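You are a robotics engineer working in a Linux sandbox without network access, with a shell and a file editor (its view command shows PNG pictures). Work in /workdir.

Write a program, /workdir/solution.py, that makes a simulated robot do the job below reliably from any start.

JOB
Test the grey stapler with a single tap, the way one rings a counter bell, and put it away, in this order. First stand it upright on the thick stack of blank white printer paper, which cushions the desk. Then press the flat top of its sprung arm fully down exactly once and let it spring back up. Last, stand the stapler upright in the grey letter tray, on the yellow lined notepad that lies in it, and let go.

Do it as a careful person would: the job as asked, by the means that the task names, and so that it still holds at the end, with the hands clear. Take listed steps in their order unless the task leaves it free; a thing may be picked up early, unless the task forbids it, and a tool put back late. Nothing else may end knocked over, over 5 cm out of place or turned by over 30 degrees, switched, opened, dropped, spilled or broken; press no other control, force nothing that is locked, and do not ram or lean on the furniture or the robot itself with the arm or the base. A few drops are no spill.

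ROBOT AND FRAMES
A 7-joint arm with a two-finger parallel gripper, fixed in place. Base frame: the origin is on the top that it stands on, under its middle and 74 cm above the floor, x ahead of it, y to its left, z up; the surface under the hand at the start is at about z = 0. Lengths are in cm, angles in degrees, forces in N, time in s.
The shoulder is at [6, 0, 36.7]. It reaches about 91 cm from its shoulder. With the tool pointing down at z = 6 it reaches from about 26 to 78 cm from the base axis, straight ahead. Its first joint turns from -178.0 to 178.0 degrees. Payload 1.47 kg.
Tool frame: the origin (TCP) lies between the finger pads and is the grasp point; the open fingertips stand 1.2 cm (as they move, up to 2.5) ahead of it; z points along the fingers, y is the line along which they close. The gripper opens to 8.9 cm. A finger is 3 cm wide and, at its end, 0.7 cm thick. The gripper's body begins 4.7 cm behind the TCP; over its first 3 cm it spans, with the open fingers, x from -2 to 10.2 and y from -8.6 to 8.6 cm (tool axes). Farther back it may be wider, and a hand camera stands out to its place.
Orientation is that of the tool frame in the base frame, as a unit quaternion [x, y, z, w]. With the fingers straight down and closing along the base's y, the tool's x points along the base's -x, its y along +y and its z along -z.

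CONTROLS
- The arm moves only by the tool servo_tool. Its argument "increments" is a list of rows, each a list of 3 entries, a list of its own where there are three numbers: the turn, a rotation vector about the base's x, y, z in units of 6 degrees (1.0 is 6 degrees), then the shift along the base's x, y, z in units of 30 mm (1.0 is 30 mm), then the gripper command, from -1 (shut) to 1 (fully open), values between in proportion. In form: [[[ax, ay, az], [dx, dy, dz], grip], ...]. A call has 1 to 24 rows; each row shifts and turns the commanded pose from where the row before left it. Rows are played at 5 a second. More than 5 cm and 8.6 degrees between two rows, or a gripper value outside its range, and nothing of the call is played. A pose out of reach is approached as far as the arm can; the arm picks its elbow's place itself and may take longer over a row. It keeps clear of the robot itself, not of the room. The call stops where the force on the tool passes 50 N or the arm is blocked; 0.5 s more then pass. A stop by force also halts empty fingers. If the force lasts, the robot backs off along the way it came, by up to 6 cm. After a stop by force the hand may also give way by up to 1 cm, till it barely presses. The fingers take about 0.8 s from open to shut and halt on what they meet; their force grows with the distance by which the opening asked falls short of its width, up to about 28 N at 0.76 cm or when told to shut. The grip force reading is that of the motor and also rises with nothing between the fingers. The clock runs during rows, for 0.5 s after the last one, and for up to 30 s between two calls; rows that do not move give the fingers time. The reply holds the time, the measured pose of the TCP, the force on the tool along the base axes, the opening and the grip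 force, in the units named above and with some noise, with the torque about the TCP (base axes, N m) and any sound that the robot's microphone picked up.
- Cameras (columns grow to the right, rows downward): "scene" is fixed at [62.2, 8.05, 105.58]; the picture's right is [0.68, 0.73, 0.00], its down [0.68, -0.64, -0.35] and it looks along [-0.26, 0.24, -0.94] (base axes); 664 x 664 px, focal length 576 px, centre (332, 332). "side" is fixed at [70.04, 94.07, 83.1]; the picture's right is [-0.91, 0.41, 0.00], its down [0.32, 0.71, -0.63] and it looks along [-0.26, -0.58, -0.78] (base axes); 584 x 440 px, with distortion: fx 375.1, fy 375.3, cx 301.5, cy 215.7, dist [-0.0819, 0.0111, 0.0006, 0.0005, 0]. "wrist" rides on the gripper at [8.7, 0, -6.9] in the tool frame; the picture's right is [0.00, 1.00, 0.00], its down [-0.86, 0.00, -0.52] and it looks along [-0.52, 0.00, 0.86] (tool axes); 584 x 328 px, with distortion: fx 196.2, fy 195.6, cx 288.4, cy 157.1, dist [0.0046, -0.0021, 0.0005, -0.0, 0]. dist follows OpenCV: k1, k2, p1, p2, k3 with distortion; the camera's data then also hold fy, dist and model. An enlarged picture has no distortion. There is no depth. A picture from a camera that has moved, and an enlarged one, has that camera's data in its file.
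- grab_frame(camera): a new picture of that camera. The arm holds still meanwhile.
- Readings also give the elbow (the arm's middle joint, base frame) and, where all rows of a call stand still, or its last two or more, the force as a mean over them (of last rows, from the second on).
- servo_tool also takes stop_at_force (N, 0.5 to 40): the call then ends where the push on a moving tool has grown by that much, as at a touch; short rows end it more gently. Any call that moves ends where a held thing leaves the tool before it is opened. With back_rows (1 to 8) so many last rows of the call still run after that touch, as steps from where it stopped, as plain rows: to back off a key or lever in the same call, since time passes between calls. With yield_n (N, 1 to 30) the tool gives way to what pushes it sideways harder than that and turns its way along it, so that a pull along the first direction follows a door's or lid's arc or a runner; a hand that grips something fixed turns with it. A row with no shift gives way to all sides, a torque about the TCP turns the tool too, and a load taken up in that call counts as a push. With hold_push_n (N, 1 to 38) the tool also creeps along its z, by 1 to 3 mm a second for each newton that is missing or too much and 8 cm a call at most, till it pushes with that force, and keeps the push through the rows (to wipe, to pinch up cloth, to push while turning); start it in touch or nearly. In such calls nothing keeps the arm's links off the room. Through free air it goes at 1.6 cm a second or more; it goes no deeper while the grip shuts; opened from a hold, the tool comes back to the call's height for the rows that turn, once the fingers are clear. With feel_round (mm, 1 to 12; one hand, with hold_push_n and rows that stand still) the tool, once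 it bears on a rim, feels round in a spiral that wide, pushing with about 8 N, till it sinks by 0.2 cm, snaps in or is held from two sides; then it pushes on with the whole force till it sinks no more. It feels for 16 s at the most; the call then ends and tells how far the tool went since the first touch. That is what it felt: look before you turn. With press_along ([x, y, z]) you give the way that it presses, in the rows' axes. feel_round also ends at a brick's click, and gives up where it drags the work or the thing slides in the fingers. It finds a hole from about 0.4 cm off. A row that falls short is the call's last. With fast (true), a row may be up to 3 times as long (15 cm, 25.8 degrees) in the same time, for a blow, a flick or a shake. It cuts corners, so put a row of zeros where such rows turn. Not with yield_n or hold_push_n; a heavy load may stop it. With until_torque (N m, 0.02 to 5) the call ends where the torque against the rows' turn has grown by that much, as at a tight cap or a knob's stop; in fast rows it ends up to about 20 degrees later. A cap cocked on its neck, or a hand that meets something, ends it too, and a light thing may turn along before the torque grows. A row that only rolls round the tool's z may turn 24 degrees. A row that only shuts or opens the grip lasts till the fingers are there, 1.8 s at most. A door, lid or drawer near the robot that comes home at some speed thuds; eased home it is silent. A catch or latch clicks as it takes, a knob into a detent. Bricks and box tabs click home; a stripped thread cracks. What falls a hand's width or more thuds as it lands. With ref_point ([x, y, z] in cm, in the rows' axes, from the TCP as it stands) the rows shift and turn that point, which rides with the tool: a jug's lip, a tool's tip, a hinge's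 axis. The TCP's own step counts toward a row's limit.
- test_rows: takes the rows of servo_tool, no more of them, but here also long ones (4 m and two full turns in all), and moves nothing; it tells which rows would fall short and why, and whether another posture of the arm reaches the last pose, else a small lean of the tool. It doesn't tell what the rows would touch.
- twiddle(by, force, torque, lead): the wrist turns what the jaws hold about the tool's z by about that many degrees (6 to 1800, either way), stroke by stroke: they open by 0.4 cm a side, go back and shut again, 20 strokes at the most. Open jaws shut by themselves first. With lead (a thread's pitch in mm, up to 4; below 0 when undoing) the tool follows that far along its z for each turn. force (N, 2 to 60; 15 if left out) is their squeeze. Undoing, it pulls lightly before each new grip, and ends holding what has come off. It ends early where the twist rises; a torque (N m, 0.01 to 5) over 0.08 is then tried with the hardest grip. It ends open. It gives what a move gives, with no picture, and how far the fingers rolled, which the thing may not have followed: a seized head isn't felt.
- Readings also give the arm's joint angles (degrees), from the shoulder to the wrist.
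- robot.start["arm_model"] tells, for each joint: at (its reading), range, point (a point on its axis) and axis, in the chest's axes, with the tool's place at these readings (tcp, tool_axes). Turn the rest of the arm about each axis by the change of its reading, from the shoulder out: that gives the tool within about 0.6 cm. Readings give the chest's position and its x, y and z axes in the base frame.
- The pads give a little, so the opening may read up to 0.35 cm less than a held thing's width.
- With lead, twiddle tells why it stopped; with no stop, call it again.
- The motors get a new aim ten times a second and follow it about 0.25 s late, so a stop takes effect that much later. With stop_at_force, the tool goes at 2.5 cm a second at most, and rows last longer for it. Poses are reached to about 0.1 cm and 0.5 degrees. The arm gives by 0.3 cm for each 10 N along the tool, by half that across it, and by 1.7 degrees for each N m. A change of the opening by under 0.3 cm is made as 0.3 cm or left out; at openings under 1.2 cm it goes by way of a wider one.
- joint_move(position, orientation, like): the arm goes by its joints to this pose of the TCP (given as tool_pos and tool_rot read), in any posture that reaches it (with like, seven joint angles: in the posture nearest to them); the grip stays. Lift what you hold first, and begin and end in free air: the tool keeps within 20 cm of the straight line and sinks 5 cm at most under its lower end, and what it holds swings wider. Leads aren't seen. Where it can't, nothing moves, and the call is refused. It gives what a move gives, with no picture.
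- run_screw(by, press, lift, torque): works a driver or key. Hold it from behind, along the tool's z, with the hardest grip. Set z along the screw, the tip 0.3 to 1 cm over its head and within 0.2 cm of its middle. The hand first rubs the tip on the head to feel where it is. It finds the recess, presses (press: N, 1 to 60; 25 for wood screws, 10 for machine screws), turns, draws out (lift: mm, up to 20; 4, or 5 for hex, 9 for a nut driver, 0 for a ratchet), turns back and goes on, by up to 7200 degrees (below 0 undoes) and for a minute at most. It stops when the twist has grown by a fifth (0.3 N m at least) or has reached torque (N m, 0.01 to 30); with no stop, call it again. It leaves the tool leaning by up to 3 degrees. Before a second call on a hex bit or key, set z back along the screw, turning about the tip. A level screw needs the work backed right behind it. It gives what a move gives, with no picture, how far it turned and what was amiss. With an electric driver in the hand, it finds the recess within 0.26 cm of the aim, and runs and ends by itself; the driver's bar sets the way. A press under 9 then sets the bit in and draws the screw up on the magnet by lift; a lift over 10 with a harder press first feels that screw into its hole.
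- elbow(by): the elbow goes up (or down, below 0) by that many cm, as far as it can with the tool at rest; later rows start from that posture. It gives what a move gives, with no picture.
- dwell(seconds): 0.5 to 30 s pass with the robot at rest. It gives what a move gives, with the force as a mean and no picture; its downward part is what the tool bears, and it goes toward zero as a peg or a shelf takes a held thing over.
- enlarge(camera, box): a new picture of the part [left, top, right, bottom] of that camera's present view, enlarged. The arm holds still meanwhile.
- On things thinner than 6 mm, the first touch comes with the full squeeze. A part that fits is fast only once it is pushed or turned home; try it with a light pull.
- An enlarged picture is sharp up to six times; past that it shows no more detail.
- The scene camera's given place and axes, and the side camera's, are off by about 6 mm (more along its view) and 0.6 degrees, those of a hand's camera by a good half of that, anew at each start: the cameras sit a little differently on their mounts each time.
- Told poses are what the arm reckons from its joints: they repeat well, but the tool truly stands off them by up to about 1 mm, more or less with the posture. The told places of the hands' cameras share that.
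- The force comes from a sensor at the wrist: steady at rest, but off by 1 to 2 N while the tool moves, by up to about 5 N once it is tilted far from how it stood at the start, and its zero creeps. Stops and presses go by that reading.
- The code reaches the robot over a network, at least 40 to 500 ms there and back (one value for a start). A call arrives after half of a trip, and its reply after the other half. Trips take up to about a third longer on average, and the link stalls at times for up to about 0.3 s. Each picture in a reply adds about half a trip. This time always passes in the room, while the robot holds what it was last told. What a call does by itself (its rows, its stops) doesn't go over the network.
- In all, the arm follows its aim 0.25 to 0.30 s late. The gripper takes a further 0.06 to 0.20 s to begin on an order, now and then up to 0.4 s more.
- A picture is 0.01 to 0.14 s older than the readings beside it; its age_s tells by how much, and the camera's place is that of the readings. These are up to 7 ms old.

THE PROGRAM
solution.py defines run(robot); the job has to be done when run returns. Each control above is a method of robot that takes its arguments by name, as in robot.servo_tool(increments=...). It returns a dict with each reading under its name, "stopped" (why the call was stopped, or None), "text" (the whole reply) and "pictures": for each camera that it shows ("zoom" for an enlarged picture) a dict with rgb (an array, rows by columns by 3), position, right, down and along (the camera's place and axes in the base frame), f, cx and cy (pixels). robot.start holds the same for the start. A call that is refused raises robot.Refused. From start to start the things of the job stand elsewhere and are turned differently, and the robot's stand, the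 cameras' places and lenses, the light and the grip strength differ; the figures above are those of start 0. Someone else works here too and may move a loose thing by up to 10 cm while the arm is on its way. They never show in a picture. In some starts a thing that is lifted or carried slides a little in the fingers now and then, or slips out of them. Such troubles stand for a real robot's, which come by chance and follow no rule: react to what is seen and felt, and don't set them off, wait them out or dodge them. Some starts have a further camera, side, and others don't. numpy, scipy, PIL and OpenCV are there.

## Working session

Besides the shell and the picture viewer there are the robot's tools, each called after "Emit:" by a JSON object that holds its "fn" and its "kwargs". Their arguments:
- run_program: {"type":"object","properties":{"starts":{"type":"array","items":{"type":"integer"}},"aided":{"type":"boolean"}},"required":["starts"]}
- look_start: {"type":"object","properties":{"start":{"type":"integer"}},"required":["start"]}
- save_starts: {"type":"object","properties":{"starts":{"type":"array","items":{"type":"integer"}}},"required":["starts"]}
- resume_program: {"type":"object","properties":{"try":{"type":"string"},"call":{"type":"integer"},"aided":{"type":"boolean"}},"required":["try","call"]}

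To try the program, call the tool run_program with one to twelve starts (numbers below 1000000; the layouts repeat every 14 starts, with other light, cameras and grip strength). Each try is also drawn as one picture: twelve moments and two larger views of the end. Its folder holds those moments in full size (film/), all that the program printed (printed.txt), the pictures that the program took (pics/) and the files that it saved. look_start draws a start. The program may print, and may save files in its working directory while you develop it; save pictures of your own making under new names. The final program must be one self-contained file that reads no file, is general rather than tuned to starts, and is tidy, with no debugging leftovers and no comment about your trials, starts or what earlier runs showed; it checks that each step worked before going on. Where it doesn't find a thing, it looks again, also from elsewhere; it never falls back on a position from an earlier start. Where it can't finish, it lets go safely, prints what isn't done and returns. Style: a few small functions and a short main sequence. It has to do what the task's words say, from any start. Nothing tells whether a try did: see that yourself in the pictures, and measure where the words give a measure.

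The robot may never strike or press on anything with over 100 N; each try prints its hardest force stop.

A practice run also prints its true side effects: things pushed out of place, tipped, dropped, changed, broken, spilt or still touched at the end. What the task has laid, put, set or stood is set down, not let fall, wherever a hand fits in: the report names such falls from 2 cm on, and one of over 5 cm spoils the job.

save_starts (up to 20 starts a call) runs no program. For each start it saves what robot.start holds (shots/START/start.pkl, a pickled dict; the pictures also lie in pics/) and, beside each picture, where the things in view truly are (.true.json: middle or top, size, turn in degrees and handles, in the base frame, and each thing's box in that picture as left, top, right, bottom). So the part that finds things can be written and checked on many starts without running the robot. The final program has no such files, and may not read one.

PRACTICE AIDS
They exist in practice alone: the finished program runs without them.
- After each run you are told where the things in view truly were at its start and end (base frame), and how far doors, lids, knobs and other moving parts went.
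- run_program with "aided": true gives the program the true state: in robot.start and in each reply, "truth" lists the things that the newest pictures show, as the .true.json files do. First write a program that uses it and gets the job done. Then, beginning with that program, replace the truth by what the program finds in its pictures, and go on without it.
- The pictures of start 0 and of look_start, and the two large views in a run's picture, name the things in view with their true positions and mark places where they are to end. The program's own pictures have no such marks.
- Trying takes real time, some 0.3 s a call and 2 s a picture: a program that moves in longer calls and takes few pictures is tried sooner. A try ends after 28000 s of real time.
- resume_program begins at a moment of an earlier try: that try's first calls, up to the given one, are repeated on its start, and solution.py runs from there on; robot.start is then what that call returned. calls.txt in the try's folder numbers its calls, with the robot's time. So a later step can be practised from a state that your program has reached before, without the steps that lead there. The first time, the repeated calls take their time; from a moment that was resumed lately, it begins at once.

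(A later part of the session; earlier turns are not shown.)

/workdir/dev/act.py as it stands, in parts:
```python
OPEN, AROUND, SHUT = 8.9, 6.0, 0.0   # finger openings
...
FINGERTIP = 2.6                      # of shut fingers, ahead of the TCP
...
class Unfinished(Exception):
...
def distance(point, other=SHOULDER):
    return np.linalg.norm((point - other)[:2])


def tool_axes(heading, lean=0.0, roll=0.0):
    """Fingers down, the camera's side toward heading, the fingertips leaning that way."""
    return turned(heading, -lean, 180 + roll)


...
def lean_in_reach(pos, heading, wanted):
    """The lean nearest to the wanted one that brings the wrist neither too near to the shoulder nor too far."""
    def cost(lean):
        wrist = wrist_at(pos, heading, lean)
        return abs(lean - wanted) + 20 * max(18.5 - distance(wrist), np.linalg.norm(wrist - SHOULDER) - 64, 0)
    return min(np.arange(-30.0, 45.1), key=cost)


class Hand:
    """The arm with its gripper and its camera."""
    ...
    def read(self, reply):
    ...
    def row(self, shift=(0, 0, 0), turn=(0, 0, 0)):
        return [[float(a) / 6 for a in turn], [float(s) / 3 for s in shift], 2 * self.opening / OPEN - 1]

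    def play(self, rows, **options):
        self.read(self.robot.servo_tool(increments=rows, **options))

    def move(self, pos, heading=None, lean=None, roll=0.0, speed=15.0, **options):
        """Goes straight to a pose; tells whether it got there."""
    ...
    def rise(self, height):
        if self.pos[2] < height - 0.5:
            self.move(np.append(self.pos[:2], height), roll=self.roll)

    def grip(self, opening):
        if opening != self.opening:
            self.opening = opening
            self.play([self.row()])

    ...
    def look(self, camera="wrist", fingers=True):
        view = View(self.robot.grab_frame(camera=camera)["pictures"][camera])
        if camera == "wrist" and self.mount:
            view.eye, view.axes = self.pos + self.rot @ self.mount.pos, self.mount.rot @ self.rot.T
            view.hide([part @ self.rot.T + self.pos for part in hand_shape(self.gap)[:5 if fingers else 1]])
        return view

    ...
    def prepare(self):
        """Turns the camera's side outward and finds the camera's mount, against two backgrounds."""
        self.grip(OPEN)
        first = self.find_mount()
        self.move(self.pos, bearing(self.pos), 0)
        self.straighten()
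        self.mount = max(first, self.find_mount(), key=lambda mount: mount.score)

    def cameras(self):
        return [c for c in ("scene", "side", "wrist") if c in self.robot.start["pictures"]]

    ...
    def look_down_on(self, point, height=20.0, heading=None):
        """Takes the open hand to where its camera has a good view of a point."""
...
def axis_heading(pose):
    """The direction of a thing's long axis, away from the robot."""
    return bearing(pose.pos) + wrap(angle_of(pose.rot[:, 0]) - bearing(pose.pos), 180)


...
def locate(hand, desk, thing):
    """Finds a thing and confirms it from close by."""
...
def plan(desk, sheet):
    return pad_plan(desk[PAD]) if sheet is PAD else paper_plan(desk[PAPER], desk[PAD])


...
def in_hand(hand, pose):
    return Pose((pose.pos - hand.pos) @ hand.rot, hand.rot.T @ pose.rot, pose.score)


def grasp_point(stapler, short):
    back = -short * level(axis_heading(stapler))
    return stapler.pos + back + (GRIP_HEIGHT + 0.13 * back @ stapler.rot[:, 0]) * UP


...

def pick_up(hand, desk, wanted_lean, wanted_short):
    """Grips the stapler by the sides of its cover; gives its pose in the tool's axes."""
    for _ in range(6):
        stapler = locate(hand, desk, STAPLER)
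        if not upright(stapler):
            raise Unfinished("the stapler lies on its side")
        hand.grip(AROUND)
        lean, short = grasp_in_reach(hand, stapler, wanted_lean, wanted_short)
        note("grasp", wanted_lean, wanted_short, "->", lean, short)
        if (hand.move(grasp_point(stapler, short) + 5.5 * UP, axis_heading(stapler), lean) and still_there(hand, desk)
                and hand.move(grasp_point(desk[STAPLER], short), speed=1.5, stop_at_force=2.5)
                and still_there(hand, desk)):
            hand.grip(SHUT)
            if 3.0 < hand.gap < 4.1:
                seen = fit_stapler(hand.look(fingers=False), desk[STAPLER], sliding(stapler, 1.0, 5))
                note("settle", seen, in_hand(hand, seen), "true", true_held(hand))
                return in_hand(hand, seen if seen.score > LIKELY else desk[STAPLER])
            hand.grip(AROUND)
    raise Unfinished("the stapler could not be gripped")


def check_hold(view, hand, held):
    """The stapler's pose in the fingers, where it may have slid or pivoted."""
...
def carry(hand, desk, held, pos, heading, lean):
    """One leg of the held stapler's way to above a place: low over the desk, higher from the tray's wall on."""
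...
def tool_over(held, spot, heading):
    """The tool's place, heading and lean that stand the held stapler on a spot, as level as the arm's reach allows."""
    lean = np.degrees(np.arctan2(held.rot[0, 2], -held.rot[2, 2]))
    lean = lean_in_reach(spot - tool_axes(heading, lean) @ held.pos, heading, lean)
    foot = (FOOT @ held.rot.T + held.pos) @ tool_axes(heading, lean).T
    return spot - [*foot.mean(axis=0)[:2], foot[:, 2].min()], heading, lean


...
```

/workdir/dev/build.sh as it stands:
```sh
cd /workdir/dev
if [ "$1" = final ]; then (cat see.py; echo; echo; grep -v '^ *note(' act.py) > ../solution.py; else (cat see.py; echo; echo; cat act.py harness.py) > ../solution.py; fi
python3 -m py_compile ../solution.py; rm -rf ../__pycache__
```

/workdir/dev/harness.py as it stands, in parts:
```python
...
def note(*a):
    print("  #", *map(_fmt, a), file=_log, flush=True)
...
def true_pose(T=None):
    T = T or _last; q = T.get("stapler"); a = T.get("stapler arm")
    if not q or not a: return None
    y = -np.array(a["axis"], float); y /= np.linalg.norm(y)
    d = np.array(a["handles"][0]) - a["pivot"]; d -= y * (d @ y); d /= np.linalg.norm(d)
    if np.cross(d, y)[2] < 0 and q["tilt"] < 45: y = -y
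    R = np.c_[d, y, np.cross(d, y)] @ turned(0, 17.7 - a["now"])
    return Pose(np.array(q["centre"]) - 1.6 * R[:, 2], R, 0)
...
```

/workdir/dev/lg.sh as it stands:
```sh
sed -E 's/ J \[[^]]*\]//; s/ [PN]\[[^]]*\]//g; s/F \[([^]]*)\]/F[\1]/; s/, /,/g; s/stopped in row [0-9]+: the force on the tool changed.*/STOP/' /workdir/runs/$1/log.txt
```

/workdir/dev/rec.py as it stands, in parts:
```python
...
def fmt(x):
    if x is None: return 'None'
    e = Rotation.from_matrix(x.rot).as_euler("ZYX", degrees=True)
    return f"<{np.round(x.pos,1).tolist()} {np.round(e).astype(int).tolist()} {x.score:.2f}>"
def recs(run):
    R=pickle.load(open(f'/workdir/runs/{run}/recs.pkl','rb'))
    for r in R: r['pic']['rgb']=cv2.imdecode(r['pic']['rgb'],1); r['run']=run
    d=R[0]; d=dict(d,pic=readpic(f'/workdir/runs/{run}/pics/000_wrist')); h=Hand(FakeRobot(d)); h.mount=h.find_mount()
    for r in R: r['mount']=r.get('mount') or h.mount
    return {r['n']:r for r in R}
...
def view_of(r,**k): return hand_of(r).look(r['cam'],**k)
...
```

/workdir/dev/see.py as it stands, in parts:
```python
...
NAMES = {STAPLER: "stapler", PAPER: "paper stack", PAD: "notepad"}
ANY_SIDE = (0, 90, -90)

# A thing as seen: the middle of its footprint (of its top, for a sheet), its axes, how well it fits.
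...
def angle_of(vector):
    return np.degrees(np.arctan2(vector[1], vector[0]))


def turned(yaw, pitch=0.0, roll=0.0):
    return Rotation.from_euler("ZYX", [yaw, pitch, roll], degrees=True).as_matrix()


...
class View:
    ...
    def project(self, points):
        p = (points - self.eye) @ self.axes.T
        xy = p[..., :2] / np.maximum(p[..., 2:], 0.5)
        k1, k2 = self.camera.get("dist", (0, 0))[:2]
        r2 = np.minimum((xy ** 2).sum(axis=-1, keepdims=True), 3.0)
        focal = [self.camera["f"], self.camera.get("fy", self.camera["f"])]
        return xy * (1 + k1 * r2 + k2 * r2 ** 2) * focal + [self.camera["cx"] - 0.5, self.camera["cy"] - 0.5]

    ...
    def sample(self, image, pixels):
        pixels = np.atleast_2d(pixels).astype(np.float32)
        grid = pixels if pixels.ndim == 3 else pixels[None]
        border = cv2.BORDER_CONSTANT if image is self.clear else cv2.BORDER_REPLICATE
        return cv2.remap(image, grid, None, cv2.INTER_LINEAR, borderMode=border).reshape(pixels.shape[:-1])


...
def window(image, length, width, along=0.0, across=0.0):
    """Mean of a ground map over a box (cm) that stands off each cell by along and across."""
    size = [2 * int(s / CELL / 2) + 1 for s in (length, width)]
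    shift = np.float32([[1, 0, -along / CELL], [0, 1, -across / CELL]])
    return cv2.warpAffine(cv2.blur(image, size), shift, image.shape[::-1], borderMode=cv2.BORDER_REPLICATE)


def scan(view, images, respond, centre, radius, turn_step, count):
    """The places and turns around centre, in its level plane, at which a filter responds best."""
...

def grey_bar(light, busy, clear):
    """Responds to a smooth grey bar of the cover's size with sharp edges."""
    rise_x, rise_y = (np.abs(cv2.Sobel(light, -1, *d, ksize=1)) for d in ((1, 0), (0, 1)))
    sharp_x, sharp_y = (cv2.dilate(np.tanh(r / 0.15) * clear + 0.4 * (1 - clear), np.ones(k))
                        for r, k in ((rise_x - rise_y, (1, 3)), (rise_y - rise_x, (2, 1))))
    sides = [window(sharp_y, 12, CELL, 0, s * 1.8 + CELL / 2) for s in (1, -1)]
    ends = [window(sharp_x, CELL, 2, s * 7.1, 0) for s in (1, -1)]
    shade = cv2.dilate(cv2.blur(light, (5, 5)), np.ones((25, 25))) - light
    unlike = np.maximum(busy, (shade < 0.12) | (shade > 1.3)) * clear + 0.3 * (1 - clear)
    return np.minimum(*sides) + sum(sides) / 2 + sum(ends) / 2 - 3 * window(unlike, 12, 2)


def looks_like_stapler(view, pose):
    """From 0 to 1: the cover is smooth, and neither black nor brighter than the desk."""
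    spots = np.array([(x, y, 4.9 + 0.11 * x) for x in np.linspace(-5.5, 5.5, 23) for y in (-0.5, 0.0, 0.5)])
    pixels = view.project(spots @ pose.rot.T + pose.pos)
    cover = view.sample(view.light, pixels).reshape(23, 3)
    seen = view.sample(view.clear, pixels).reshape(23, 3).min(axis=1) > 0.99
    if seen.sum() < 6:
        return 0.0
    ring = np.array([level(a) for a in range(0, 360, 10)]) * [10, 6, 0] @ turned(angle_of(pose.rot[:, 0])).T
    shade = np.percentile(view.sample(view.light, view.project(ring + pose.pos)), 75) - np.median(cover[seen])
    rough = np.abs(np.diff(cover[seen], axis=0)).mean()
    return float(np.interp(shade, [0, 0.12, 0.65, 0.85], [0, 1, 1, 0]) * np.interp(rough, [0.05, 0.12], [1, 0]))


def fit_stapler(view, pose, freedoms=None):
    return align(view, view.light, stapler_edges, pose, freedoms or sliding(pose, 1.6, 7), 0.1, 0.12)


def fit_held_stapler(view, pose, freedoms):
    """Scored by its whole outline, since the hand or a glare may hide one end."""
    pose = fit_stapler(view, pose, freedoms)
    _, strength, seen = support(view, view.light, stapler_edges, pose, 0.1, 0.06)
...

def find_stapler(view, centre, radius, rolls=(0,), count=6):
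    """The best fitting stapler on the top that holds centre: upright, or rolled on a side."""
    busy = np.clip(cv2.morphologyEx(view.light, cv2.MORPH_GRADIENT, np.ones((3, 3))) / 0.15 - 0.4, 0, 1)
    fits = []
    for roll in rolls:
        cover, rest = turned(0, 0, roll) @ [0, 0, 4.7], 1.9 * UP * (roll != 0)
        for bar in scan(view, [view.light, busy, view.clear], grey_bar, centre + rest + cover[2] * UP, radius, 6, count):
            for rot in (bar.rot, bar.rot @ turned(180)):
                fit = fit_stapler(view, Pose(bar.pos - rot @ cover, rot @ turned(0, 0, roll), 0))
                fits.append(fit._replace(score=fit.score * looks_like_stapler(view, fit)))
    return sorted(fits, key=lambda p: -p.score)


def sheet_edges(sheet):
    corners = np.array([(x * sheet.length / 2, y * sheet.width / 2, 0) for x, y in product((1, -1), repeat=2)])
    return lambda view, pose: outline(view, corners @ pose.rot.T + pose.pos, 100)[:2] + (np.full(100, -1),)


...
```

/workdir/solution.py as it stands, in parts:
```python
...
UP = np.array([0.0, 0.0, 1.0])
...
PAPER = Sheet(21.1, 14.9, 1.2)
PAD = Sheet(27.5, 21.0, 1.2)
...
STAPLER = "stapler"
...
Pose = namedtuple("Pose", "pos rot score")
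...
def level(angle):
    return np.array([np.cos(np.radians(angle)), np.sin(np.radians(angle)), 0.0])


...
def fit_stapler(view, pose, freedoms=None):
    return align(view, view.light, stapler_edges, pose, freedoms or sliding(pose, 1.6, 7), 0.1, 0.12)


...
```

```bash
cd /workdir/dev && python3 - <<'E'
s=open('harness.py').read()
s=s.replace('''if np.cross(d, y)[2] < 0 and q["tilt"] < 45: y = -y''','''if np.cross(d, y) @ (np.array(a["centre"]) - q["centre"]) < 0: y = -y''')
open('harness.py','w').write(s)
s=open('act.py').read()
old=s[s.index('''                seen = fit_stapler(hand.look(fingers=False)'''):s.index('''            hand.grip(AROUND)
    raise Unfinished("the stapler could not be gripped")''')]
s=s.replace(old,'''                return check_hold(hand.look(fingers=False), hand, centred(in_hand(hand, desk[STAPLER])))
''')
s=s.replace('''def grasp_point(''','''def centred(held):
    """A pose in the tool's axes, once the fingers have squared the stapler up between them."""
    across = np.array([0, np.sign(held.rot[1, 1]), 0])
    nose = np.cross(across, held.rot[:, 2])
    nose /= np.linalg.norm(nose)
    return Pose(held.pos * [1, 0, 1], np.column_stack([nose, across, np.cross(nose, across)]), held.score)


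def grasp_point(''')
s=s.replace('''def pick_up(''','''def roll_over(hand, desk):
    """Tips a toppled stapler a quarter turn toward its foot, by dragging the fingertips across its top."""
    stapler = desk[STAPLER]
    heading = axis_heading(stapler)
    way = level(heading + 90)
    if stapler.rot[2, 2] > -0.7:
        way, top = -np.sign(way @ stapler.rot[:, 2]) * way, stapler.pos + 1.9 * UP + 0.8 * stapler.rot[:, 2]
    else:
        middle = min((desk[s].pos for s in (PAPER, PAD) if s in desk), key=lambda p: distance(p, stapler.pos))
        way, top = np.sign(way @ (middle - stapler.pos)) * way, stapler.pos
    lean = lean_in_reach(top, heading, 0)
    touch = top - FINGERTIP * tool_axes(heading, lean)[:, 2]
    hand.grip(SHUT)
    if hand.move(touch + 4 * UP, heading, lean) and not hand.move(touch - 1.3 * UP, speed=1.0, stop_at_force=2):
        hand.play([hand.row(0.19 * way)] * 24, hold_push_n=5)
    hand.rise(18)


def pick_up(''')
open('act.py','w').write(s)
E
cat > exp.py <<'E'

def survey(hand, desk):
    hand.rise(18); hand.grip(AROUND); hand.look("scene"); T = true_pose()
    for k in (1, -1, 0):
        h = axis_heading(T)
        p = T.pos + 15 * k * level(h + 90)
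        if 26 < distance(p) < 88:
            hand.look_down_on(p, heading=h if k else None)
            if k: hand.look("scene")
    if "side" in hand.cameras(): hand.look("side")
    note("STATE", true_pose(), _last["stapler"]["tilt"])
def _run(robot):
    hand, desk = Hand(robot), {}
    hand.prepare(); locate(hand, desk, PAD); locate(hand, desk, PAPER)
    for sheet, roll in ((PAPER, 50), (PAD, -50)):
        held = pick_up(hand, desk, *plan(desk, sheet)[:2])
        for _ in range(5): carry(hand, desk, held, *tool_over(held, *plan(desk, sheet)[2:]))
        hand.move(np.append(hand.pos[:2], 7.5 if sheet is PAPER else 10.5), roll=roll, speed=8)
        hand.grip(AROUND)
        for _ in range(3):
            survey(hand, desk)
            desk[STAPLER] = true_pose()
            if desk[STAPLER].rot[2, 2] > 0.85: break
            roll_over(hand, desk)
E
sh build.sh && cat exp.py >> ../solution.py
```

```text
(no output)
```

Emit:
{"fn": "run_program", "kwargs": {"starts": [57,58,63,64], "aided": true}}

```text
start 57: the program ran to its end; ended at 113 s after 87 calls; force stops 0; side effects: stapler was dropped, not set down; stapler was let fall 5 cm into its place; picture: runs/024_start57/film.png
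truly, at the start (base frame, cm): stapler middle [24.5, 29.6, 1.6], turned -54.0 degrees; printer paper stack middle [43.8, 33.9, 0.6], turned -45.0 degrees; stapler arm middle [24.6, 29.5, 4.1], turned to -0.0 degrees (shut 0.0, open 9.0); letter tray top [60.1, 53.0, 0.4], turned -135.0 degrees
truly, at the end (base frame, cm): stapler middle [56.9, 56.3, 2.8], turned -135.0 degrees; printer paper stack middle [43.8, 34.0, 0.6], turned -45.0 degrees; stapler arm middle [56.8, 56.2, 5.3], turned to -0.0 degrees (shut 0.0, open 9.0); letter tray top [60.1, 53.1, 0.4], turned -135.0 degrees; letter tray middle [60.1, 53.1, 3.3], turned -135.0 degrees; notepad middle [59.4, 53.8, 0.8], turned -132.0 degrees; calculator middle [85.9, 54.8, 1.0], turned -127.0 degrees; control key middle [50.3, 14.8, 0.6], slid to -0.0 (shut 0.0, open 0.1); sticky notes middle [88.4, 41.0, 0.5], turned -140.0 degrees; function key middle [49.0, 13.2, 0.6], slid to -0.0 (shut 0.0, open 0.1); left shift key middle [51.2, 12.9, 0.7], slid to -0.0 (shut 0.0, open 0.1); caps lock key middle [53.0, 12.0, 0.8], slid to -0.0 (shut 0.0, open 0.1); tab key middle [54.6, 11.0, 0.9], slid to -0.0 (shut 0.0, open 0.1)
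truly, parts that move: stapler arm turns from 0 (shut) to 9 (open) degrees: -0 at the start, -0 to 0.1 on the way, -0 at the end; control key slides from 0 (shut) to 1 (open) mm: -0 at the start, -0 to -0 on the way, -0 at the end; function key slides from 0 (shut) to 1 (open) mm: -0 at the start, -0 to -0 on the way, -0 at the end; left shift key slides from 0 (shut) to 1 (open) mm: -0 at the start, -0 to -0 on the way, -0 at the end; caps lock key slides from 0 (shut) to 1 (open) mm: -0 at the start, -0 to -0 on the way, -0 at the end; tab key slides from 0 (shut) to 1 (open) mm: -0 at the start, -0 to -0 on the way, -0 at the end; letter z key slides from 0 (shut) to 1 (open) mm: -0 at the start, -0 to -0 on the way, -0 at the end; grave key slides from 0 (shut) to 1 (open) mm: -0 at the start, -0 to -0 on the way, -0 at the end

start 58: the program ran to its end; ended at 130 s after 92 calls; force stops 0; side effects: stapler was let fall 5 cm into its place; picture: runs/024_start58/film.png
truly, at the start (base frame, cm): stapler middle [43.5, 43.0, 1.6], turned -27.0 degrees; printer paper stack middle [36.9, 22.1, 0.6], turned -35.0 degrees; stapler arm middle [43.7, 42.9, 4.1], turned to -0.0 degrees (shut 0.0, open 9.0); letter tray top [63.6, 49.5, 0.4], turned -135.0 degrees; control key middle [53.9, 11.3, 0.6], slid to -0.0 (shut 0.0, open 0.1); function key middle [52.5, 9.6, 0.6], slid to -0.0 (shut 0.0, open 0.1); left shift key middle [54.7, 9.3, 0.7], slid to -0.0 (shut 0.0, open 0.1); booklet middle [44.2, 2.8, 0.7], its own corners [[35.0, -5.8, 0.3], [35.7, -6.1, 0.5], [40.5, 14.4, 0.0], [39.8, 14.6, 0.0]], 52% lying open; letter z key middle [52.8, 6.9, 0.7], slid to -0.0 (shut 0.0, open 0.1); letter x key middle [51.5, 5.5, 0.7], slid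 to -0.0 (shut 0.0, open 0.1); note sheet middle [43.9, 1.2, 0.9], its own corners [[35.1, -5.2, 0.3], [48.0, -8.9, 1.2], [52.7, 7.6, 1.2], [39.8, 11.3, 0.1]], 100% lying open; caps lock key middle [56.5, 8.5, 0.8], slid to -0.0 (shut 0.0, open 0.1); letter a key middle [54.8, 6.5, 0.8], slid to -0.0 (shut 0.0, open 0.1); letter s key middle [53.6, 5.0, 0.8], slid to -0.0 (shut 0.0, open 0.1); letter d key middle [52.4, 3.5, 0.8], slid to -0.0 (shut 0.0, open 0.1); letter f key middle [51.2, 2.1, 0.8], slid to -0.0 (shut 0.0, open 0.1)
truly, at the end (base frame, cm): stapler middle [61.5, 53.2, 2.8], turned 25.0 degrees; printer paper stack middle [36.9, 22.1, 0.6], turned -35.0 degrees; stapler arm middle [61.7, 53.2, 5.3], turned to -0.0 degrees (shut 0.0, open 9.0); letter tray top [63.7, 49.6, 0.4], turned -135.0 degrees; letter tray middle [63.7, 49.6, 3.3], turned -135.0 degrees; notepad middle [63.0, 50.3, 0.8], turned -132.0 degrees; calculator middle [89.4, 51.3, 1.0], turned -127.0 degrees; control key middle [53.9, 11.3, 0.6], slid to -0.0 (shut 0.0, open 0.1); sticky notes middle [91.9, 37.5, 0.5], turned -140.0 degrees; function key middle [52.5, 9.6, 0.6], slid to -0.0 (shut 0.0, open 0.1); left shift key middle [54.7, 9.3, 0.7], slid to -0.0 (shut 0.0, open 0.1); caps lock key middle [56.5, 8.5, 0.8], slid to -0.0 (shut 0.0, open 0.1)
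truly, parts that move: stapler arm turns from 0 (shut) to 9 (open) degrees: -0 at the start, -0 to -0 on the way, -0 at the end; control key slides from 0 (shut) to 1 (open) mm: -0 at the start, -0 to -0 on the way, -0 at the end; function key slides from 0 (shut) to 1 (open) mm: -0 at the start, -0 to -0 on the way, -0 at the end; left shift key slides from 0 (shut) to 1 (open) mm: -0 at the start, -0 to -0 on the way, -0 at the end; letter z key slides from 0 (shut) to 1 (open) mm: -0 at the start, -0 to -0 on the way, -0 at the end; letter x key slides from 0 (shut) to 1 (open) mm: -0 at the start, -0 to -0 on the way, -0 at the end; caps lock key slides from 0 (shut) to 1 (open) mm: -0 at the start, -0 to -0 on the way, -0 at the end; letter a key slides from 0 (shut) to 1 (open) mm: -0 at the start, -0 to -0 on the way, -0 at the end

start 63: the program ran to its end; ended at 91 s after 72 calls; force stops 0; side effects: stapler was dropped, not set down; stapler was let fall 5 cm into its place; picture: runs/024_start63/film.png
truly, at the start (base frame, cm): stapler middle [51.5, 8.8, 1.6], turned -147.0 degrees; printer paper stack middle [53.7, -6.9, 0.6], turned 87.0 degrees; stapler arm middle [51.4, 8.7, 4.1], turned to -0.0 degrees (shut 0.0, open 9.0); letter tray top [90.0, -5.0, 0.4], turned 180.0 degrees; booklet middle [43.2, -24.3, 0.7], its own corners [[30.6, -23.9, 0.3], [31.0, -24.6, 0.5], [48.8, -13.5, 0.0], [48.4, -12.8, 0.0]], 52% lying open; note sheet middle [41.9, -25.2, 0.9], its own corners [[31.1, -23.5, 0.3], [37.6, -35.3, 1.2], [52.7, -26.9, 1.2], [46.1, -15.2, 0.1]], 100% lying open; function key middle [53.9, -25.4, 0.6], slid to -0.0 (shut 0.0, open 0.1); control key middle [56.1, -25.2, 0.6], slid to -0.0 (shut 0.0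, open 0.1); letter x key middle [50.3, -27.6, 0.7], slid to -0.0 (shut 0.0, open 0.1); letter z key middle [52.2, -27.4, 0.7], slid to -0.0 (shut 0.0, open 0.1); left shift key middle [55.3, -27.1, 0.7], slid to -0.0 (shut 0.0, open 0.1)
truly, at the end (base frame, cm): stapler middle [88.8, -4.4, 2.8], turned 159.0 degrees; printer paper stack middle [53.7, -6.9, 0.6], turned 87.0 degrees; stapler arm middle [88.6, -4.3, 5.3], turned to -0.0 degrees (shut 0.0, open 9.0); letter tray top [90.0, -5.0, 0.4], turned 180.0 degrees; letter tray middle [90.0, -5.0, 3.3], turned 180.0 degrees; notepad middle [90.0, -4.0, 0.8], turned -177.0 degrees; control key middle [56.1, -25.2, 0.6], slid to -0.0 (shut 0.0, open 0.1); function key middle [53.9, -25.4, 0.6], slid to -0.0 (shut 0.0, open 0.1); left shift key middle [55.3, -27.1, 0.7], slid to -0.0 (shut 0.0, open 0.1); calculator middle [109.5, -22.0, 1.0], turned -172.0 degrees; caps lock key middle [55.9, -29.0, 0.8], slid to -0.0 (shut 0.0, open 0.1); tab key middle [56.3, -30.9, 0.9], slid to -0.0 (shut 0.0, open 0.1); sticky notes middle [101.5, -33.5, 0.5], turned 175.0 degrees; letter z key middle [52.2, -27.4, 0.7], slid to -0.0 (shut 0.0, open 0.1); grave key middle [57.0, -32.7, 1.0], slid to -0.0 (shut 0.0, open 0.1); letter a key middle [53.3, -29.2, 0.8], slid to -0.0 (shut 0.0, open 0.1)
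truly, parts that move: stapler arm turns from 0 (shut) to 9 (open) degrees: -0 at the start, -0 to -0 on the way, -0 at the end; function key slides from 0 (shut) to 1 (open) mm: -0 at the start, -0 to -0 on the way, -0 at the end; control key slides from 0 (shut) to 1 (open) mm: -0 at the start, -0 to -0 on the way, -0 at the end; letter x key slides from 0 (shut) to 1 (open) mm: -0 at the start, -0 to -0 on the way, -0 at the end; letter z key slides from 0 (shut) to 1 (open) mm: -0 at the start, -0 to -0 on the way, -0 at the end; left shift key slides from 0 (shut) to 1 (open) mm: -0 at the start, -0 to -0 on the way, -0 at the end; caps lock key slides from 0 (shut) to 1 (open) mm: -0 at the start, -0 to -0 on the way, -0 at the end; tab key slides from 0 (shut) to 1 (open) mm: -0 at the start, -0 to -0 on the way, -0 at the end

start 64: the program ran to its end; ended at 152 s after 110 calls; force stops 0; side effects: stapler tipped; stapler was let fall 4 cm into its place; picture: runs/024_start64/film.png
truly, at the start (base frame, cm): stapler middle [44.6, 50.4, 1.6], turned -93.0 degrees; printer paper stack middle [54.4, 37.5, 0.6], turned -45.0 degrees; stapler arm middle [44.6, 50.3, 4.1], turned to -0.0 degrees (shut 0.0, open 9.0); letter tray top [70.7, 56.6, 0.4], turned -135.0 degrees
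truly, at the end (base frame, cm): stapler middle [70.8, 51.9, 3.1], turned -158.0 degrees; printer paper stack middle [54.4, 37.5, 0.6], turned -45.0 degrees; stapler arm middle [71.6, 49.5, 3.0], turned to -0.0 degrees (shut 0.0, open 9.0); letter tray top [70.8, 56.6, 0.4], turned -135.0 degrees; letter tray middle [70.8, 56.6, 3.3], turned -135.0 degrees; notepad middle [70.1, 57.3, 0.8], turned -132.0 degrees; calculator middle [96.5, 58.4, 1.0], turned -127.0 degrees; sticky notes middle [99.0, 44.6, 0.5], turned -140.0 degrees; control key middle [61.0, 18.3, 0.6], slid to -0.0 (shut 0.0, open 0.1); left shift key middle [61.8, 16.4, 0.7], slid to -0.0 (shut 0.0, open 0.1); function key middle [59.6, 16.7, 0.6], slid to -0.0 (shut 0.0, open 0.1); caps lock key middle [63.6, 15.5, 0.8], slid to -0.0 (shut 0.0, open 0.1); laptop control key middle [89.1, 19.2, 4.9], slid to -0.0 (shut 0.0, open 0.1)
truly, parts that move: stapler arm turns from 0 (shut) to 9 (open) degrees: -0 at the start, -0 to -0 on the way, -0 at the end; control key slides from 0 (shut) to 1 (open) mm: -0 at the start, -0 to -0 on the way, -0 at the end; function key slides from 0 (shut) to 1 (open) mm: -0 at the start, -0 to -0 on the way, -0 at the end; left shift key slides from 0 (shut) to 1 (open) mm: -0 at the start, -0 to -0 on the way, -0 at the end; caps lock key slides from 0 (shut) to 1 (open) mm: -0 at the start, -0 to -0 on the way, -0 at the end; tab key slides from 0 (shut) to 1 (open) mm: -0 at the start, -0 to -0 on the way, -0 at the end; letter z key slides from 0 (shut) to 1 (open) mm: -0 at the start, -0 to -0 on the way, -0 at the end; grave key slides from 0 (shut) to 1 (open) mm: -0 at the start, -0 to -0 on the way, -0 at the end
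```

```bash
cd /workdir/dev && for s in 57 58 63 64; do echo == $s; sh lg.sh 024_start$s | grep "STATE\|roll_over\|  # hold" | grep -v "rise\|grip" | cut -c1-140; done
```

```text
== 57
  # hold <[-0.1,-0.0,4.4] [0,1,180] 0.69> <[-0.1,-0.0,4.4] [0,1,180] 0.68> true <[0.1,0.0,4.3] [-1,0,180] 0.00>
  # STATE <[43.6,34.8,1.2] [45,0,0] 0.00> 0
  # hold <[-0.7,-0.0,4.2] [0,-15,180] 0.63> <[-0.6,-0.0,4.3] [0,-14,180] 0.64> true <[-0.5,-0.0,4.1] [0,-15,-180] 0.00>
  # STATE <[58.3,54.9,3.1] [46,0,92] 0.00> 91
73 roll_over>move 90.3 [58.4,53.9,11.4] h46 l12 r0 F[0.1,0.3,-0.2] g 0.0 S[59.4,53.8,3.1] y-135 t91 arm -0.0  
74 roll_over>move 95.1 [58.4,53.9,7.7] h46 l12 r0 F[0.2,0.3,0.2] g 0.0 S[59.4,53.8,3.1] y-135 t91 arm -0.0 STOP
75 roll_over 100.6 [55.4,57.4,5.5] h46 l12 r0 F[-0.5,1.0,0.9] g 0.0 S[57.3,56.0,3.2] y-135 t14 arm -0.0  
  # STATE <[56.9,56.3,1.2] [45,0,0] 0.00> 0
== 58
  # hold <[-0.1,0.0,4.4] [-180,-1,-180] 0.67> <[-0.1,0.0,4.4] [180,-1,180] 0.68> true <[0.0,0.0,4.2] [-180,0,-180] 0.00>
  # STATE <[36.0,23.0,1.2] [-135,0,0] 0.00> 0
  # hold <[-0.8,0.0,4.3] [-180,16,-180] 0.60> <[-0.8,0.0,4.4] [180,16,180] 0.60> true <[-0.8,0.0,4.2] [-180,15,-180] 0.00>
  # STATE <[62.3,51.4,3.1] [-155,0,-91] 0.00> 91
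78 roll_over>move 106.5 [62.1,50.4,11.6] h25 l13 r0 F[0.5,0.0,0.3] g 0.0 S[63.0,50.0,3.1] y25 t91 arm -0.0  
79 roll_over>move 111.5 [62.1,50.4,7.7] h25 l13 r0 F[0.0,-0.2,0.3] g 0.0 S[63.0,50.0,3.1] y25 t91 arm -0.0 STOP
80 roll_over 117.0 [60.5,54.4,6.1] h25 l13 r0 F[-0.1,0.3,0.1] g 0.0 S[61.8,52.6,3.3] y25 t19 arm -0.0  
  # STATE <[61.5,53.2,1.2] [-155,0,0] 0.00> 0
== 63
  # hold <[0.2,-0.0,4.4] [0,0,180] 0.65> <[0.1,-0.0,4.4] [0,1,180] 0.67> true <[0.2,0.0,4.2] [0,0,-180] 0.00>
  # STATE <[53.9,-5.9,1.2] [-3,0,0] 0.00> 0
  # hold <[-1.4,-0.0,4.1] [0,-36,180] 0.55> <[-1.5,-0.0,4.4] [0,-36,180] 0.56> true <[-1.3,0.1,4.1] [1,-36,180] 0.00>
  # STATE <[88.8,-4.4,1.2] [-21,0,0] 0.00> 0
== 64
  # hold <[-0.1,0.0,4.3] [0,1,180] 0.67> <[-0.1,0.0,4.5] [0,1,180] 0.67> true <[0.1,-0.0,4.3] [0,0,180] 0.00>
  # STATE <[54.2,38.3,1.2] [41,0,0] 0.00> 0
  # hold <[-1.7,-0.0,3.9] [0,-40,180] 0.58> <[-1.8,-0.0,4.0] [0,-44,180] 0.58> true <[-1.6,0.0,4.0] [0,-40,-180] 0.00>
  # STATE <[69.7,54.1,3.1] [24,0,91] 0.00> 91
81 roll_over>move 96.2 [68.4,52.6,11.1] h24 l45 r-0 F[0.7,-0.8,1.1] g 0.0 S[70.3,52.6,3.1] y-156 t91 arm -0.0  
82 roll_over>move 100.3 [68.3,52.6,7.8] h24 l45 r-0 F[-0.2,-0.6,0.8] g 0.0 S[70.3,52.6,3.1] y-156 t91 arm -0.0 STOP
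83 roll_over 106.0 [67.6,57.2,6.4] h24 l45 r-0 F[-0.5,-0.6,0.3] g 0.0 S[70.5,52.3,3.1] y-157 t91 arm -0.0  
  # STATE <[69.9,53.8,3.1] [23,0,91] 0.00> 91
94 roll_over>move 118.3 [68.6,52.3,11.1] h23 l45 r-0 F[-0.1,-0.5,0.4] g 0.0 S[70.5,52.3,3.1] y-157 t91 arm -0.0  
95 roll_over>move 122.6 [68.6,52.3,7.8] h23 l45 r-0 F[0.0,-0.4,0.9] g 0.0 S[70.5,52.3,3.1] y-157 t91 arm -0.0 STOP
96 roll_over 128.0 [68.2,56.9,6.5] h23 l45 r-0 F[0.1,-0.5,0.7] g 0.0 S[70.6,52.1,3.1] y-157 t91 arm -0.0  
  # STATE <[70.0,53.6,3.1] [23,0,91] 0.00> 91
107 roll_over>move 140.5 [68.7,52.1,11.0] h23 l44 r-0 F[-0.1,-0.7,0.2] g 0.0 S[70.6,52.1,3.1] y-157 t91 arm -0.0  
108 roll_over>move 145.0 [68.7,52.2,7.8] h23 l44 r-0 F[-0.2,-0.7,0.8] g 0.0 S[70.6,52.1,3.1] y-157 t91 arm -0.0 STOP
109 roll_over 150.4 [68.3,56.9,6.3] h23 l44 r-0 F[-0.1,-0.7,0.1] g 0.0 S[70.8,51.9,3.1] y-158 t91 arm -0.0  
```

```bash
cd /workdir/dev && python3 - <<'E'
s=open('act.py').read()
s=s.replace('''        hand.play([hand.row(0.19 * way)] * 24, hold_push_n=5)''','''        hand.play([hand.row()] * 2 + [hand.row(0.21 * way)] * 22, hold_push_n=5, press_along=[0, 0, -1])''')
open('act.py','w').write(s)
E
cp exp.py exp_topple.py
cat > exp.py <<'E'

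def _run(robot):
    hand, desk = Hand(robot), {}
    hand.look("scene"); hand.look()
    desk[STAPLER] = true_pose()
    play = hand.play
    def slow(rows, **o):
        if "hold_push_n" not in o: return play(rows, **o)
        for k in range(0, 24, 4): play(rows[k:k + 4], **o)
    hand.play = slow
    roll_over(hand, desk)
E
sh build.sh && cat exp.py >> ../solution.py; sh lg.sh 024_start64 | grep "^7[5-9] \|^80 " | cut -c1-100
```

```text
75 survey>look_down_on>look wrist
76 survey>look scene
77 survey>look_down_on>move 93.0 [63.4,48.6,20.0] h41 l30 r-0 F[-0.2,-0.6,0.0] g 5.96 S[70.3,52.6,3.
78 survey>look_down_on>look wrist
79 survey>look side
80 roll_over>grip 94.8 [63.4,48.6,20.1] h41 l30 r-0 F[-0.1,-0.6,-0.1] g 0.0 S[70.3,52.6,3.1] y-156 t
```

Emit:
{"fn": "resume_program", "kwargs": {"try": "024_start64", "call": 79, "aided": true}}

```text
start 64: the program ran to its end; ended at 112 s after 12 calls; force stops 0; side effects: stapler was let fall 4 cm into its place; picture: runs/025_start64/film.png
truly, at the start (base frame, cm): stapler middle [44.6, 50.4, 1.6], turned -93.0 degrees; printer paper stack middle [54.4, 37.5, 0.6], turned -45.0 degrees; stapler arm middle [44.6, 50.3, 4.1], turned to -0.0 degrees (shut 0.0, open 9.0); letter tray top [70.7, 56.6, 0.4], turned -135.0 degrees
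truly, at the end (base frame, cm): stapler middle [69.0, 55.6, 2.8], turned -154.0 degrees; printer paper stack middle [54.4, 37.5, 0.6], turned -45.0 degrees; stapler arm middle [68.9, 55.6, 5.3], turned to -0.0 degrees (shut 0.0, open 9.0); letter tray top [70.8, 56.6, 0.4], turned -135.0 degrees; letter tray middle [70.8, 56.6, 3.3], turned -135.0 degrees; notepad middle [70.1, 57.4, 0.8], turned -132.0 degrees; calculator middle [96.5, 58.4, 1.0], turned -127.0 degrees; sticky notes middle [99.0, 44.6, 0.5], turned -140.0 degrees; control key middle [61.0, 18.3, 0.6], slid to -0.0 (shut 0.0, open 0.1); left shift key middle [61.8, 16.4, 0.7], slid to -0.0 (shut 0.0, open 0.1); function key middle [59.6, 16.7, 0.6], slid to -0.0 (shut 0.0, open 0.1); caps lock key middle [63.6, 15.5, 0.8], slid to -0.0 (shut 0.0, open 0.1)
truly, parts that move: stapler arm turns from 0 (shut) to 9 (open) degrees: -0 at the start, -0 to -0 on the way, -0 at the end; control key slides from 0 (shut) to 1 (open) mm: -0 at the start, -0 to -0 on the way, -0 at the end; function key slides from 0 (shut) to 1 (open) mm: -0 at the start, -0 to -0 on the way, -0 at the end; left shift key slides from 0 (shut) to 1 (open) mm: -0 at the start, -0 to -0 on the way, -0 at the end; caps lock key slides from 0 (shut) to 1 (open) mm: -0 at the start, -0 to -0 on the way, -0 at the end; tab key slides from 0 (shut) to 1 (open) mm: -0 at the start, -0 to -0 on the way, -0 at the end; letter z key slides from 0 (shut) to 1 (open) mm: -0 at the start, -0 to -0 on the way, -0 at the end; grave key slides from 0 (shut) to 1 (open) mm: -0 at the start, -0 to -0 on the way, -0 at the end
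```

```bash
cd /workdir/dev && sh lg.sh 025_start64 | cut -c1-150
```

```text
1 look scene
2 look wrist
3 roll_over>grip>slow 95.1 [63.4,48.6,20.0] h41 l30 r-0 F[-0.2,-0.4,0.0] g 0.0 S[70.3,52.6,3.1] y-156 t91 arm -0.0  
4 roll_over>move>slow 97.4 [68.3,52.6,11.0] h24 l45 r0 F[-0.1,-0.5,0.2] g 0.0 S[70.3,52.6,3.1] y-156 t91 arm -0.0  
5 roll_over>move>slow 101.8 [68.3,52.6,7.8] h24 l45 r0 F[0.2,-0.1,0.6] g 0.0 S[70.3,52.6,3.1] y-156 t91 arm -0.0 STOP
6 roll_over>slow 103.2 [68.2,53.0,7.7] h24 l45 r0 F[-1.8,-2.5,5.2] g 0.0 S[70.3,52.8,3.2] y-156 t86 arm -0.0  
7 roll_over>slow 104.7 [67.9,53.8,7.7] h24 l45 r0 F[-0.6,-1.1,3.1] g 0.0 S[70.2,53.2,3.4] y-156 t74 arm -0.0  
8 roll_over>slow 106.2 [67.6,54.6,7.5] h24 l45 r0 F[0.2,-0.5,3.5] g 0.0 S[70.0,53.7,3.6] y-156 t60 arm -0.0  
9 roll_over>slow 107.6 [67.2,55.4,7.1] h24 l45 r0 F[-0.2,0.9,3.0] g 0.0 S[69.7,54.3,3.6] y-156 t45 arm -0.0  
10 roll_over>slow 109.1 [66.9,56.0,6.4] h24 l45 r-0 F[-0.1,-0.3,0.5] g 0.0 S[69.4,55.0,3.4] y-156 t26 arm -0.0  
11 roll_over>slow 110.5 [66.6,56.8,5.8] h24 l45 r0 F[-1.0,0.7,2.6] g 0.0 S[69.2,55.3,3.2] y-156 t16 arm -0.0  
12 roll_over>rise>move>slow 112.2 [66.6,56.7,17.8] h24 l45 r0 F[-0.1,-0.5,0.4] g 0.0 S[69.0,55.6,2.8] y-154 t0 arm -0.0  
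```

```bash
cd /workdir/dev && cp see.py see_v2.py && python3 - <<'E'
s=open('see.py').read()
s=s.replace('''ANY_SIDE = (0, 90, -90)
''','''
# Ways in which the stapler may rest, by its roll: the height of its foot's middle, and the middle of what shows on top.
RESTS = {0: (0.0, [0, 0, 4.7]), 90: (1.9, [0, 1.1, 0.5]), -90: (1.9, [0, -1.1, 0.5]), 180: (5.5, [0, 0, 0])}
''')
s=s.replace('''    shade = cv2.dilate(cv2.blur(light, (5, 5)), np.ones((25, 25))) - light
    unlike''','''    shade = shade_of(light)
    unlike''')
s=s.replace('''def grey_bar(''','''def shade_of(light):
    return cv2.dilate(cv2.blur(light, (5, 5)), np.ones((25, 25))) - light


def black_bar(light, busy, clear):
    """Responds to a black bar of the foot's length that stands alone."""
    black = np.clip(shade_of(light) / 0.4 - 1.5, 0, 1) * clear
    around = [window(black, 2, 1, s * 9.5, 0) + window(black, 12, 1, 0, s * 3.5) for s in (1, -1)]
    return window(black, 15, 1) - sum(around) / 2


def grey_bar(''')
old=s[s.index('def looks_like_stapler'):s.index('def fit_stapler')]
s=s.replace(old,'''def looks_like_stapler(view, pose):
    """From 0 to 1: where they face the camera, the cover is a smooth grey and the foot is black."""
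    ring = np.array([level(a) for a in range(0, 360, 10)]) * [10, 6, 0] @ turned(angle_of(pose.rot[:, 0])).T
    desk = np.percentile(view.sample(view.light, view.project(ring + pose.pos)), 75)
    facing = (view.eye - pose.pos) @ pose.rot * [0, 1, 1]
    facing /= np.linalg.norm(facing)
    cover = [[x, 0, 4.3 + 0.11 * x] + facing * [0, 1.2, 0.6] for x in np.linspace(-5.5, 5.5, 23)]
    foot = [[x, 0, 0.5] + facing * [0, 1.7, 0.4] for x in np.linspace(-6.5, 6.5, 23)]
    likeness = 1.0
    for line, shades, shows in ((cover, [0, 0.12, 0.65, 0.85], facing[2] > -0.7), (foot, [0.6, 0.8, 5, 6], pose.rot[2, 2] < 0.7)):
        pixels = view.project(line @ pose.rot.T + pose.pos)
        shade = desk - view.sample(view.light, pixels)[view.sample(view.clear, pixels) > 0.99]
        if len(shade) < 6:
            return 0.0
        if shows:
            likeness *= np.interp(np.median(shade), shades, [0, 1, 1, 0])
            likeness *= np.interp(np.abs(np.diff(shade)).mean() / max(1, shade.mean()), [0.05, 0.12], [1, 0])
    return float(likeness)


''')
old=s[s.index('def find_stapler'):s.index('def sheet_edges')]
s=s.replace(old,'''def find_stapler(view, centre, radius, rolls=(0,)):
    """The best fitting staplers on the top that holds centre."""
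    busy = np.clip(cv2.morphologyEx(view.light, cv2.MORPH_GRADIENT, np.ones((3, 3))) / 0.15 - 0.4, 0, 1)
    fits = []
    for roll in rolls:
        height, top = RESTS[roll][0], turned(0, 0, roll) @ RESTS[roll][1]
        respond, count = (black_bar, 3) if roll else (grey_bar, 6)
        for bar in scan(view, [view.light, busy, view.clear], respond, centre + (height + top[2]) * UP, radius, 6, count):
            for rot in (bar.rot, bar.rot @ turned(180)):
                fit = fit_stapler(view, Pose(bar.pos - rot @ top, rot @ turned(0, 0, roll), 0))
                fits.append(fit._replace(score=fit.score * looks_like_stapler(view, fit)))
    return sorted(fits, key=lambda p: -p.score)


''')
open('see.py','w').write(s)
s=open('act.py').read()
s=s.replace('ANY_SIDE','RESTS')
open('act.py','w').write(s)
E
cat > t11.py <<'E'
from rec import *
import sys
for run in sys.argv[1:]:
    for n,r in recs(run).items():
        T=true_pose(r['truth'])
        if T is None or r['truth']['stapler']['tilt']<12 or 'deliver' in r['who'] or 'still' in r['who'] or r['who'].endswith('pick_up>look'): continue
        v=view_of(r); px=v.project(T.pos)
        if not (20<px[0]<v.light.shape[1]-20 and 20<px[1]<v.light.shape[0]-20): continue
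        top=0 if T.pos[2]<2.3 and T.rot[2,2]>-0.7 else 1.2
        F=find_stapler(v,np.append(T.pos[:2],top),14 if r['cam']=='wrist' else 55,RESTS); f=F[0]
        err=lambda f:(np.linalg.norm(f.pos-T.pos),np.degrees(Rotation.from_matrix(f.rot.T@T.rot).magnitude()))
        bad=[g for g in F if err(g)[1]>40 or err(g)[0]>3]
        print(run,n,r['cam'],'tilt',r['truth']['stapler']['tilt'],fmt(f),'err %.1f %.0f'%err(f),'best wrong %.2f'%bad[0].score, 'raw at truth %.2f x %.2f'%(fit_stapler(v,T).score,looks_like_stapler(v,fit_stapler(v,T))))
E
python3 t11.py 020_start49 022_start43 024_start57 024_start58 024_start64
```

```text
020_start49 93 wrist tilt 170 <[55.6, 5.2, 1.2] [177, 0, 0] 0.12> err 11.4 174 best wrong 0.12 raw at truth 0.05 x 0.00
020_start49 95 wrist tilt 170 <[58.9, -4.3, 6.7] [178, 0, 180] 0.89> err 0.5 11 best wrong 0.89 raw at truth 0.91 x 1.00
020_start49 96 scene tilt 170 <[84.6, -18.8, 3.1] [178, 0, -90] 0.42> err 29.5 85 best wrong 0.42 raw at truth 0.08 x 0.00
020_start49 97 side tilt 170 <[59.3, -4.4, 6.7] [-176, 0, -180] 0.76> err 0.4 13 best wrong 0.75 raw at truth 0.77 x 1.00
020_start49 98 wrist tilt 170 <[58.8, -4.2, 6.7] [177, 0, 180] 0.89> err 0.6 11 best wrong 0.88 raw at truth 0.91 x 1.00
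020_start49 100 wrist tilt 170 <[58.5, -4.0, 6.7] [168, 0, 180] 0.62> err 0.8 13 best wrong 0.57 raw at truth 0.74 x 1.00
020_start49 104 wrist tilt 170 <[58.5, -4.0, 6.7] [167, 0, 180] 0.61> err 0.9 14 best wrong 0.58 raw at truth 0.76 x 0.99
020_start49 128 wrist tilt 170 <[86.6, -3.2, 6.7] [-172, 0, -180] 0.55> err 0.9 12 best wrong 0.51 raw at truth 0.76 x 1.00
020_start49 130 wrist tilt 170 <[86.6, -2.9, 6.7] [3, 0, 180] 0.78> err 1.0 180 best wrong 0.78 raw at truth 0.70 x 1.00
020_start49 132 wrist tilt 170 <[86.3, -3.2, 6.7] [-173, 0, 180] 0.49> err 1.2 11 best wrong 0.42 raw at truth 0.82 x 0.98
022_start43 35 wrist tilt 91 <[28.2, 28.8, 1.9] [137, 0, 90] 0.52> err 1.0 178 best wrong 0.52 raw at truth 0.72 x 0.00
022_start43 37 wrist tilt 91 <[29.7, 30.1, 5.5] [150, 0, 180] 0.59> err 3.7 89 best wrong 0.59 raw at truth 0.66 x 0.00
022_start43 39 wrist tilt 91 <[29.6, 29.7, 5.5] [154, 0, 180] 0.57> err 3.6 89 best wrong 0.57 raw at truth 0.66 x 0.00
022_start43 41 wrist tilt 91 <[28.3, 28.7, 1.9] [138, 0, 90] 0.39> err 1.1 178 best wrong 0.39 raw at truth 0.56 x 0.02
022_start43 42 scene tilt 91 <[-1.1, -4.8, 0.0] [-124, 0, 0] 0.34> err 45.7 125 best wrong 0.34 raw at truth 0.25 x 0.00
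022_start43 43 side tilt 91 <[28.2, 30.3, 1.9] [138, 0, -90] 0.45> err 1.1 2 best wrong 0.39 raw at truth 0.57 x 0.87
022_start43 44 wrist tilt 91 <[28.4, 29.1, 1.9] [-46, 0, -90] 0.47> err 0.7 175 best wrong 0.47 raw at truth 0.55 x 0.00
024_start57 62 scene tilt 91 <[87.1, 8.5, 1.2] [78, 0, 0] 0.51> err 54.7 96 best wrong 0.51 raw at truth 0.32 x 0.00
024_start57 64 wrist tilt 91 <[58.8, 54.4, 3.1] [42, 0, -90] 0.50> err 0.7 178 best wrong 0.50 raw at truth 0.61 x 0.00
024_start57 65 scene tilt 91 <[57.4, 54.3, 3.1] [46, 0, 90] 0.55> err 1.0 2 best wrong 0.50 raw at truth 0.37 x 0.00
024_start57 67 wrist tilt 91 <[61.3, 50.2, 1.2] [41, 0, 0] 0.49> err 6.0 92 best wrong 0.49 raw at truth 0.61 x 0.77
024_start57 68 scene tilt 91 <[87.0, 8.5, 1.2] [77, 0, 0] 0.52> err 54.6 96 best wrong 0.52 raw at truth 0.49 x 0.80
024_start57 70 wrist tilt 91 <[58.3, 54.9, 3.1] [-134, 0, -90] 0.44> err 0.1 180 best wrong 0.44 raw at truth 0.35 x 0.19
024_start57 71 side tilt 91 <[58.0, 55.4, 3.1] [47, 0, 90] 0.68> err 0.6 2 best wrong 0.43 raw at truth 0.68 x 1.00
024_start58 67 scene tilt 91 <[54.3, 66.8, 1.2] [-132, 0, 0] 0.35> err 17.4 93 best wrong 0.35 raw at truth 0.20 x 0.00
024_start58 69 wrist tilt 91 <[62.8, 50.5, 3.1] [24, 0, -90] 0.55> err 1.1 179 best wrong 0.55 raw at truth 0.66 x 0.80
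024_start58 70 scene tilt 91 <[60.1, 52.5, 1.2] [24, 0, 0] 0.47> err 3.1 179 best wrong 0.47 raw at truth 0.38 x 0.28
024_start58 72 wrist tilt 91 <[64.5, 46.4, 1.2] [-147, 0, 0] 0.38> err 5.8 92 best wrong 0.38 raw at truth 0.59 x 0.25
024_start58 73 scene tilt 91 <[60.3, 52.6, 1.2] [25, 0, 0] 0.45> err 3.0 180 best wrong 0.45 raw at truth 0.38 x 0.33
024_start58 75 wrist tilt 91 <[53.9, 43.9, 6.7] [138, 0, 180] 0.38> err 11.9 107 best wrong 0.38 raw at truth 0.43 x 0.11
024_start58 76 side tilt 91 <[61.6, 51.2, 3.1] [-155, 0, -90] 0.52> err 0.8 1 best wrong 0.44 raw at truth 0.67 x 0.84
024_start64 73 scene tilt 91 <[70.1, 54.8, 3.1] [24, 0, 90] 0.45> err 0.9 1 best wrong 0.31 raw at truth 0.57 x 0.53
024_start64 75 wrist tilt 91 <[69.7, 54.1, 3.1] [26, 0, 90] 0.65> err 0.1 2 best wrong 0.43 raw at truth 0.65 x 1.00
024_start64 76 scene tilt 91 <[56.4, 67.5, 1.2] [-133, 0, 0] 0.54> err 19.0 164 best wrong 0.54 raw at truth 0.52 x 0.00
024_start64 78 wrist tilt 91 <[69.6, 53.9, 3.1] [25, 0, 90] 0.43> err 0.1 2 best wrong 0.34 raw at truth 0.68 x 0.57
024_start64 79 side tilt 91 <[89.6, 24.2, 3.1] [147, 0, -90] 0.38> err 35.9 179 best wrong 0.38 raw at truth 0.44 x 0.27
024_start64 86 scene tilt 91 <[83.0, 49.1, 6.7] [61, 0, 180] 0.29> err 14.4 95 best wrong 0.29 raw at truth 0.64 x 0.43
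024_start64 88 wrist tilt 91 <[70.1, 53.6, 3.1] [25, 0, 90] 0.64> err 0.3 2 best wrong 0.39 raw at truth 0.64 x 1.00
024_start64 89 scene tilt 91 <[56.3, 67.5, 1.2] [-132, 0, 0] 0.50> err 19.4 163 best wrong 0.50 raw at truth 0.42 x 0.00
024_start64 91 wrist tilt 91 <[58.8, 53.7, 1.2] [160, 0, 0] 0.35> err 11.2 151 best wrong 0.35 raw at truth 0.65 x 0.50
024_start64 92 side tilt 91 <[89.6, 24.1, 3.1] [148, 0, -90] 0.43> err 35.7 179 best wrong 0.43 raw at truth 0.42 x 0.21
024_start64 99 scene tilt 91 <[43.4, 91.0, 1.2] [-131, 0, 0] 0.30> err 45.9 161 best wrong 0.30 raw at truth 0.57 x 0.61
024_start64 101 wrist tilt 91 <[70.0, 53.4, 3.1] [24, 0, 90] 0.65> err 0.2 2 best wrong 0.45 raw at truth 0.64 x 1.00
024_start64 102 scene tilt 91 <[56.4, 67.6, 1.2] [-132, 0, 0] 0.47> err 19.6 162 best wrong 0.47 raw at truth 0.52 x 0.00
024_start64 104 wrist tilt 91 <[63.6, 47.6, 6.7] [-46, 0, 180] 0.46> err 9.4 108 best wrong 0.46 raw at truth 0.67 x 0.55
024_start64 105 side tilt 91 <[89.7, 24.1, 3.1] [147, 0, -90] 0.43> err 35.5 179 best wrong 0.43 raw at truth 0.51 x 0.41
```

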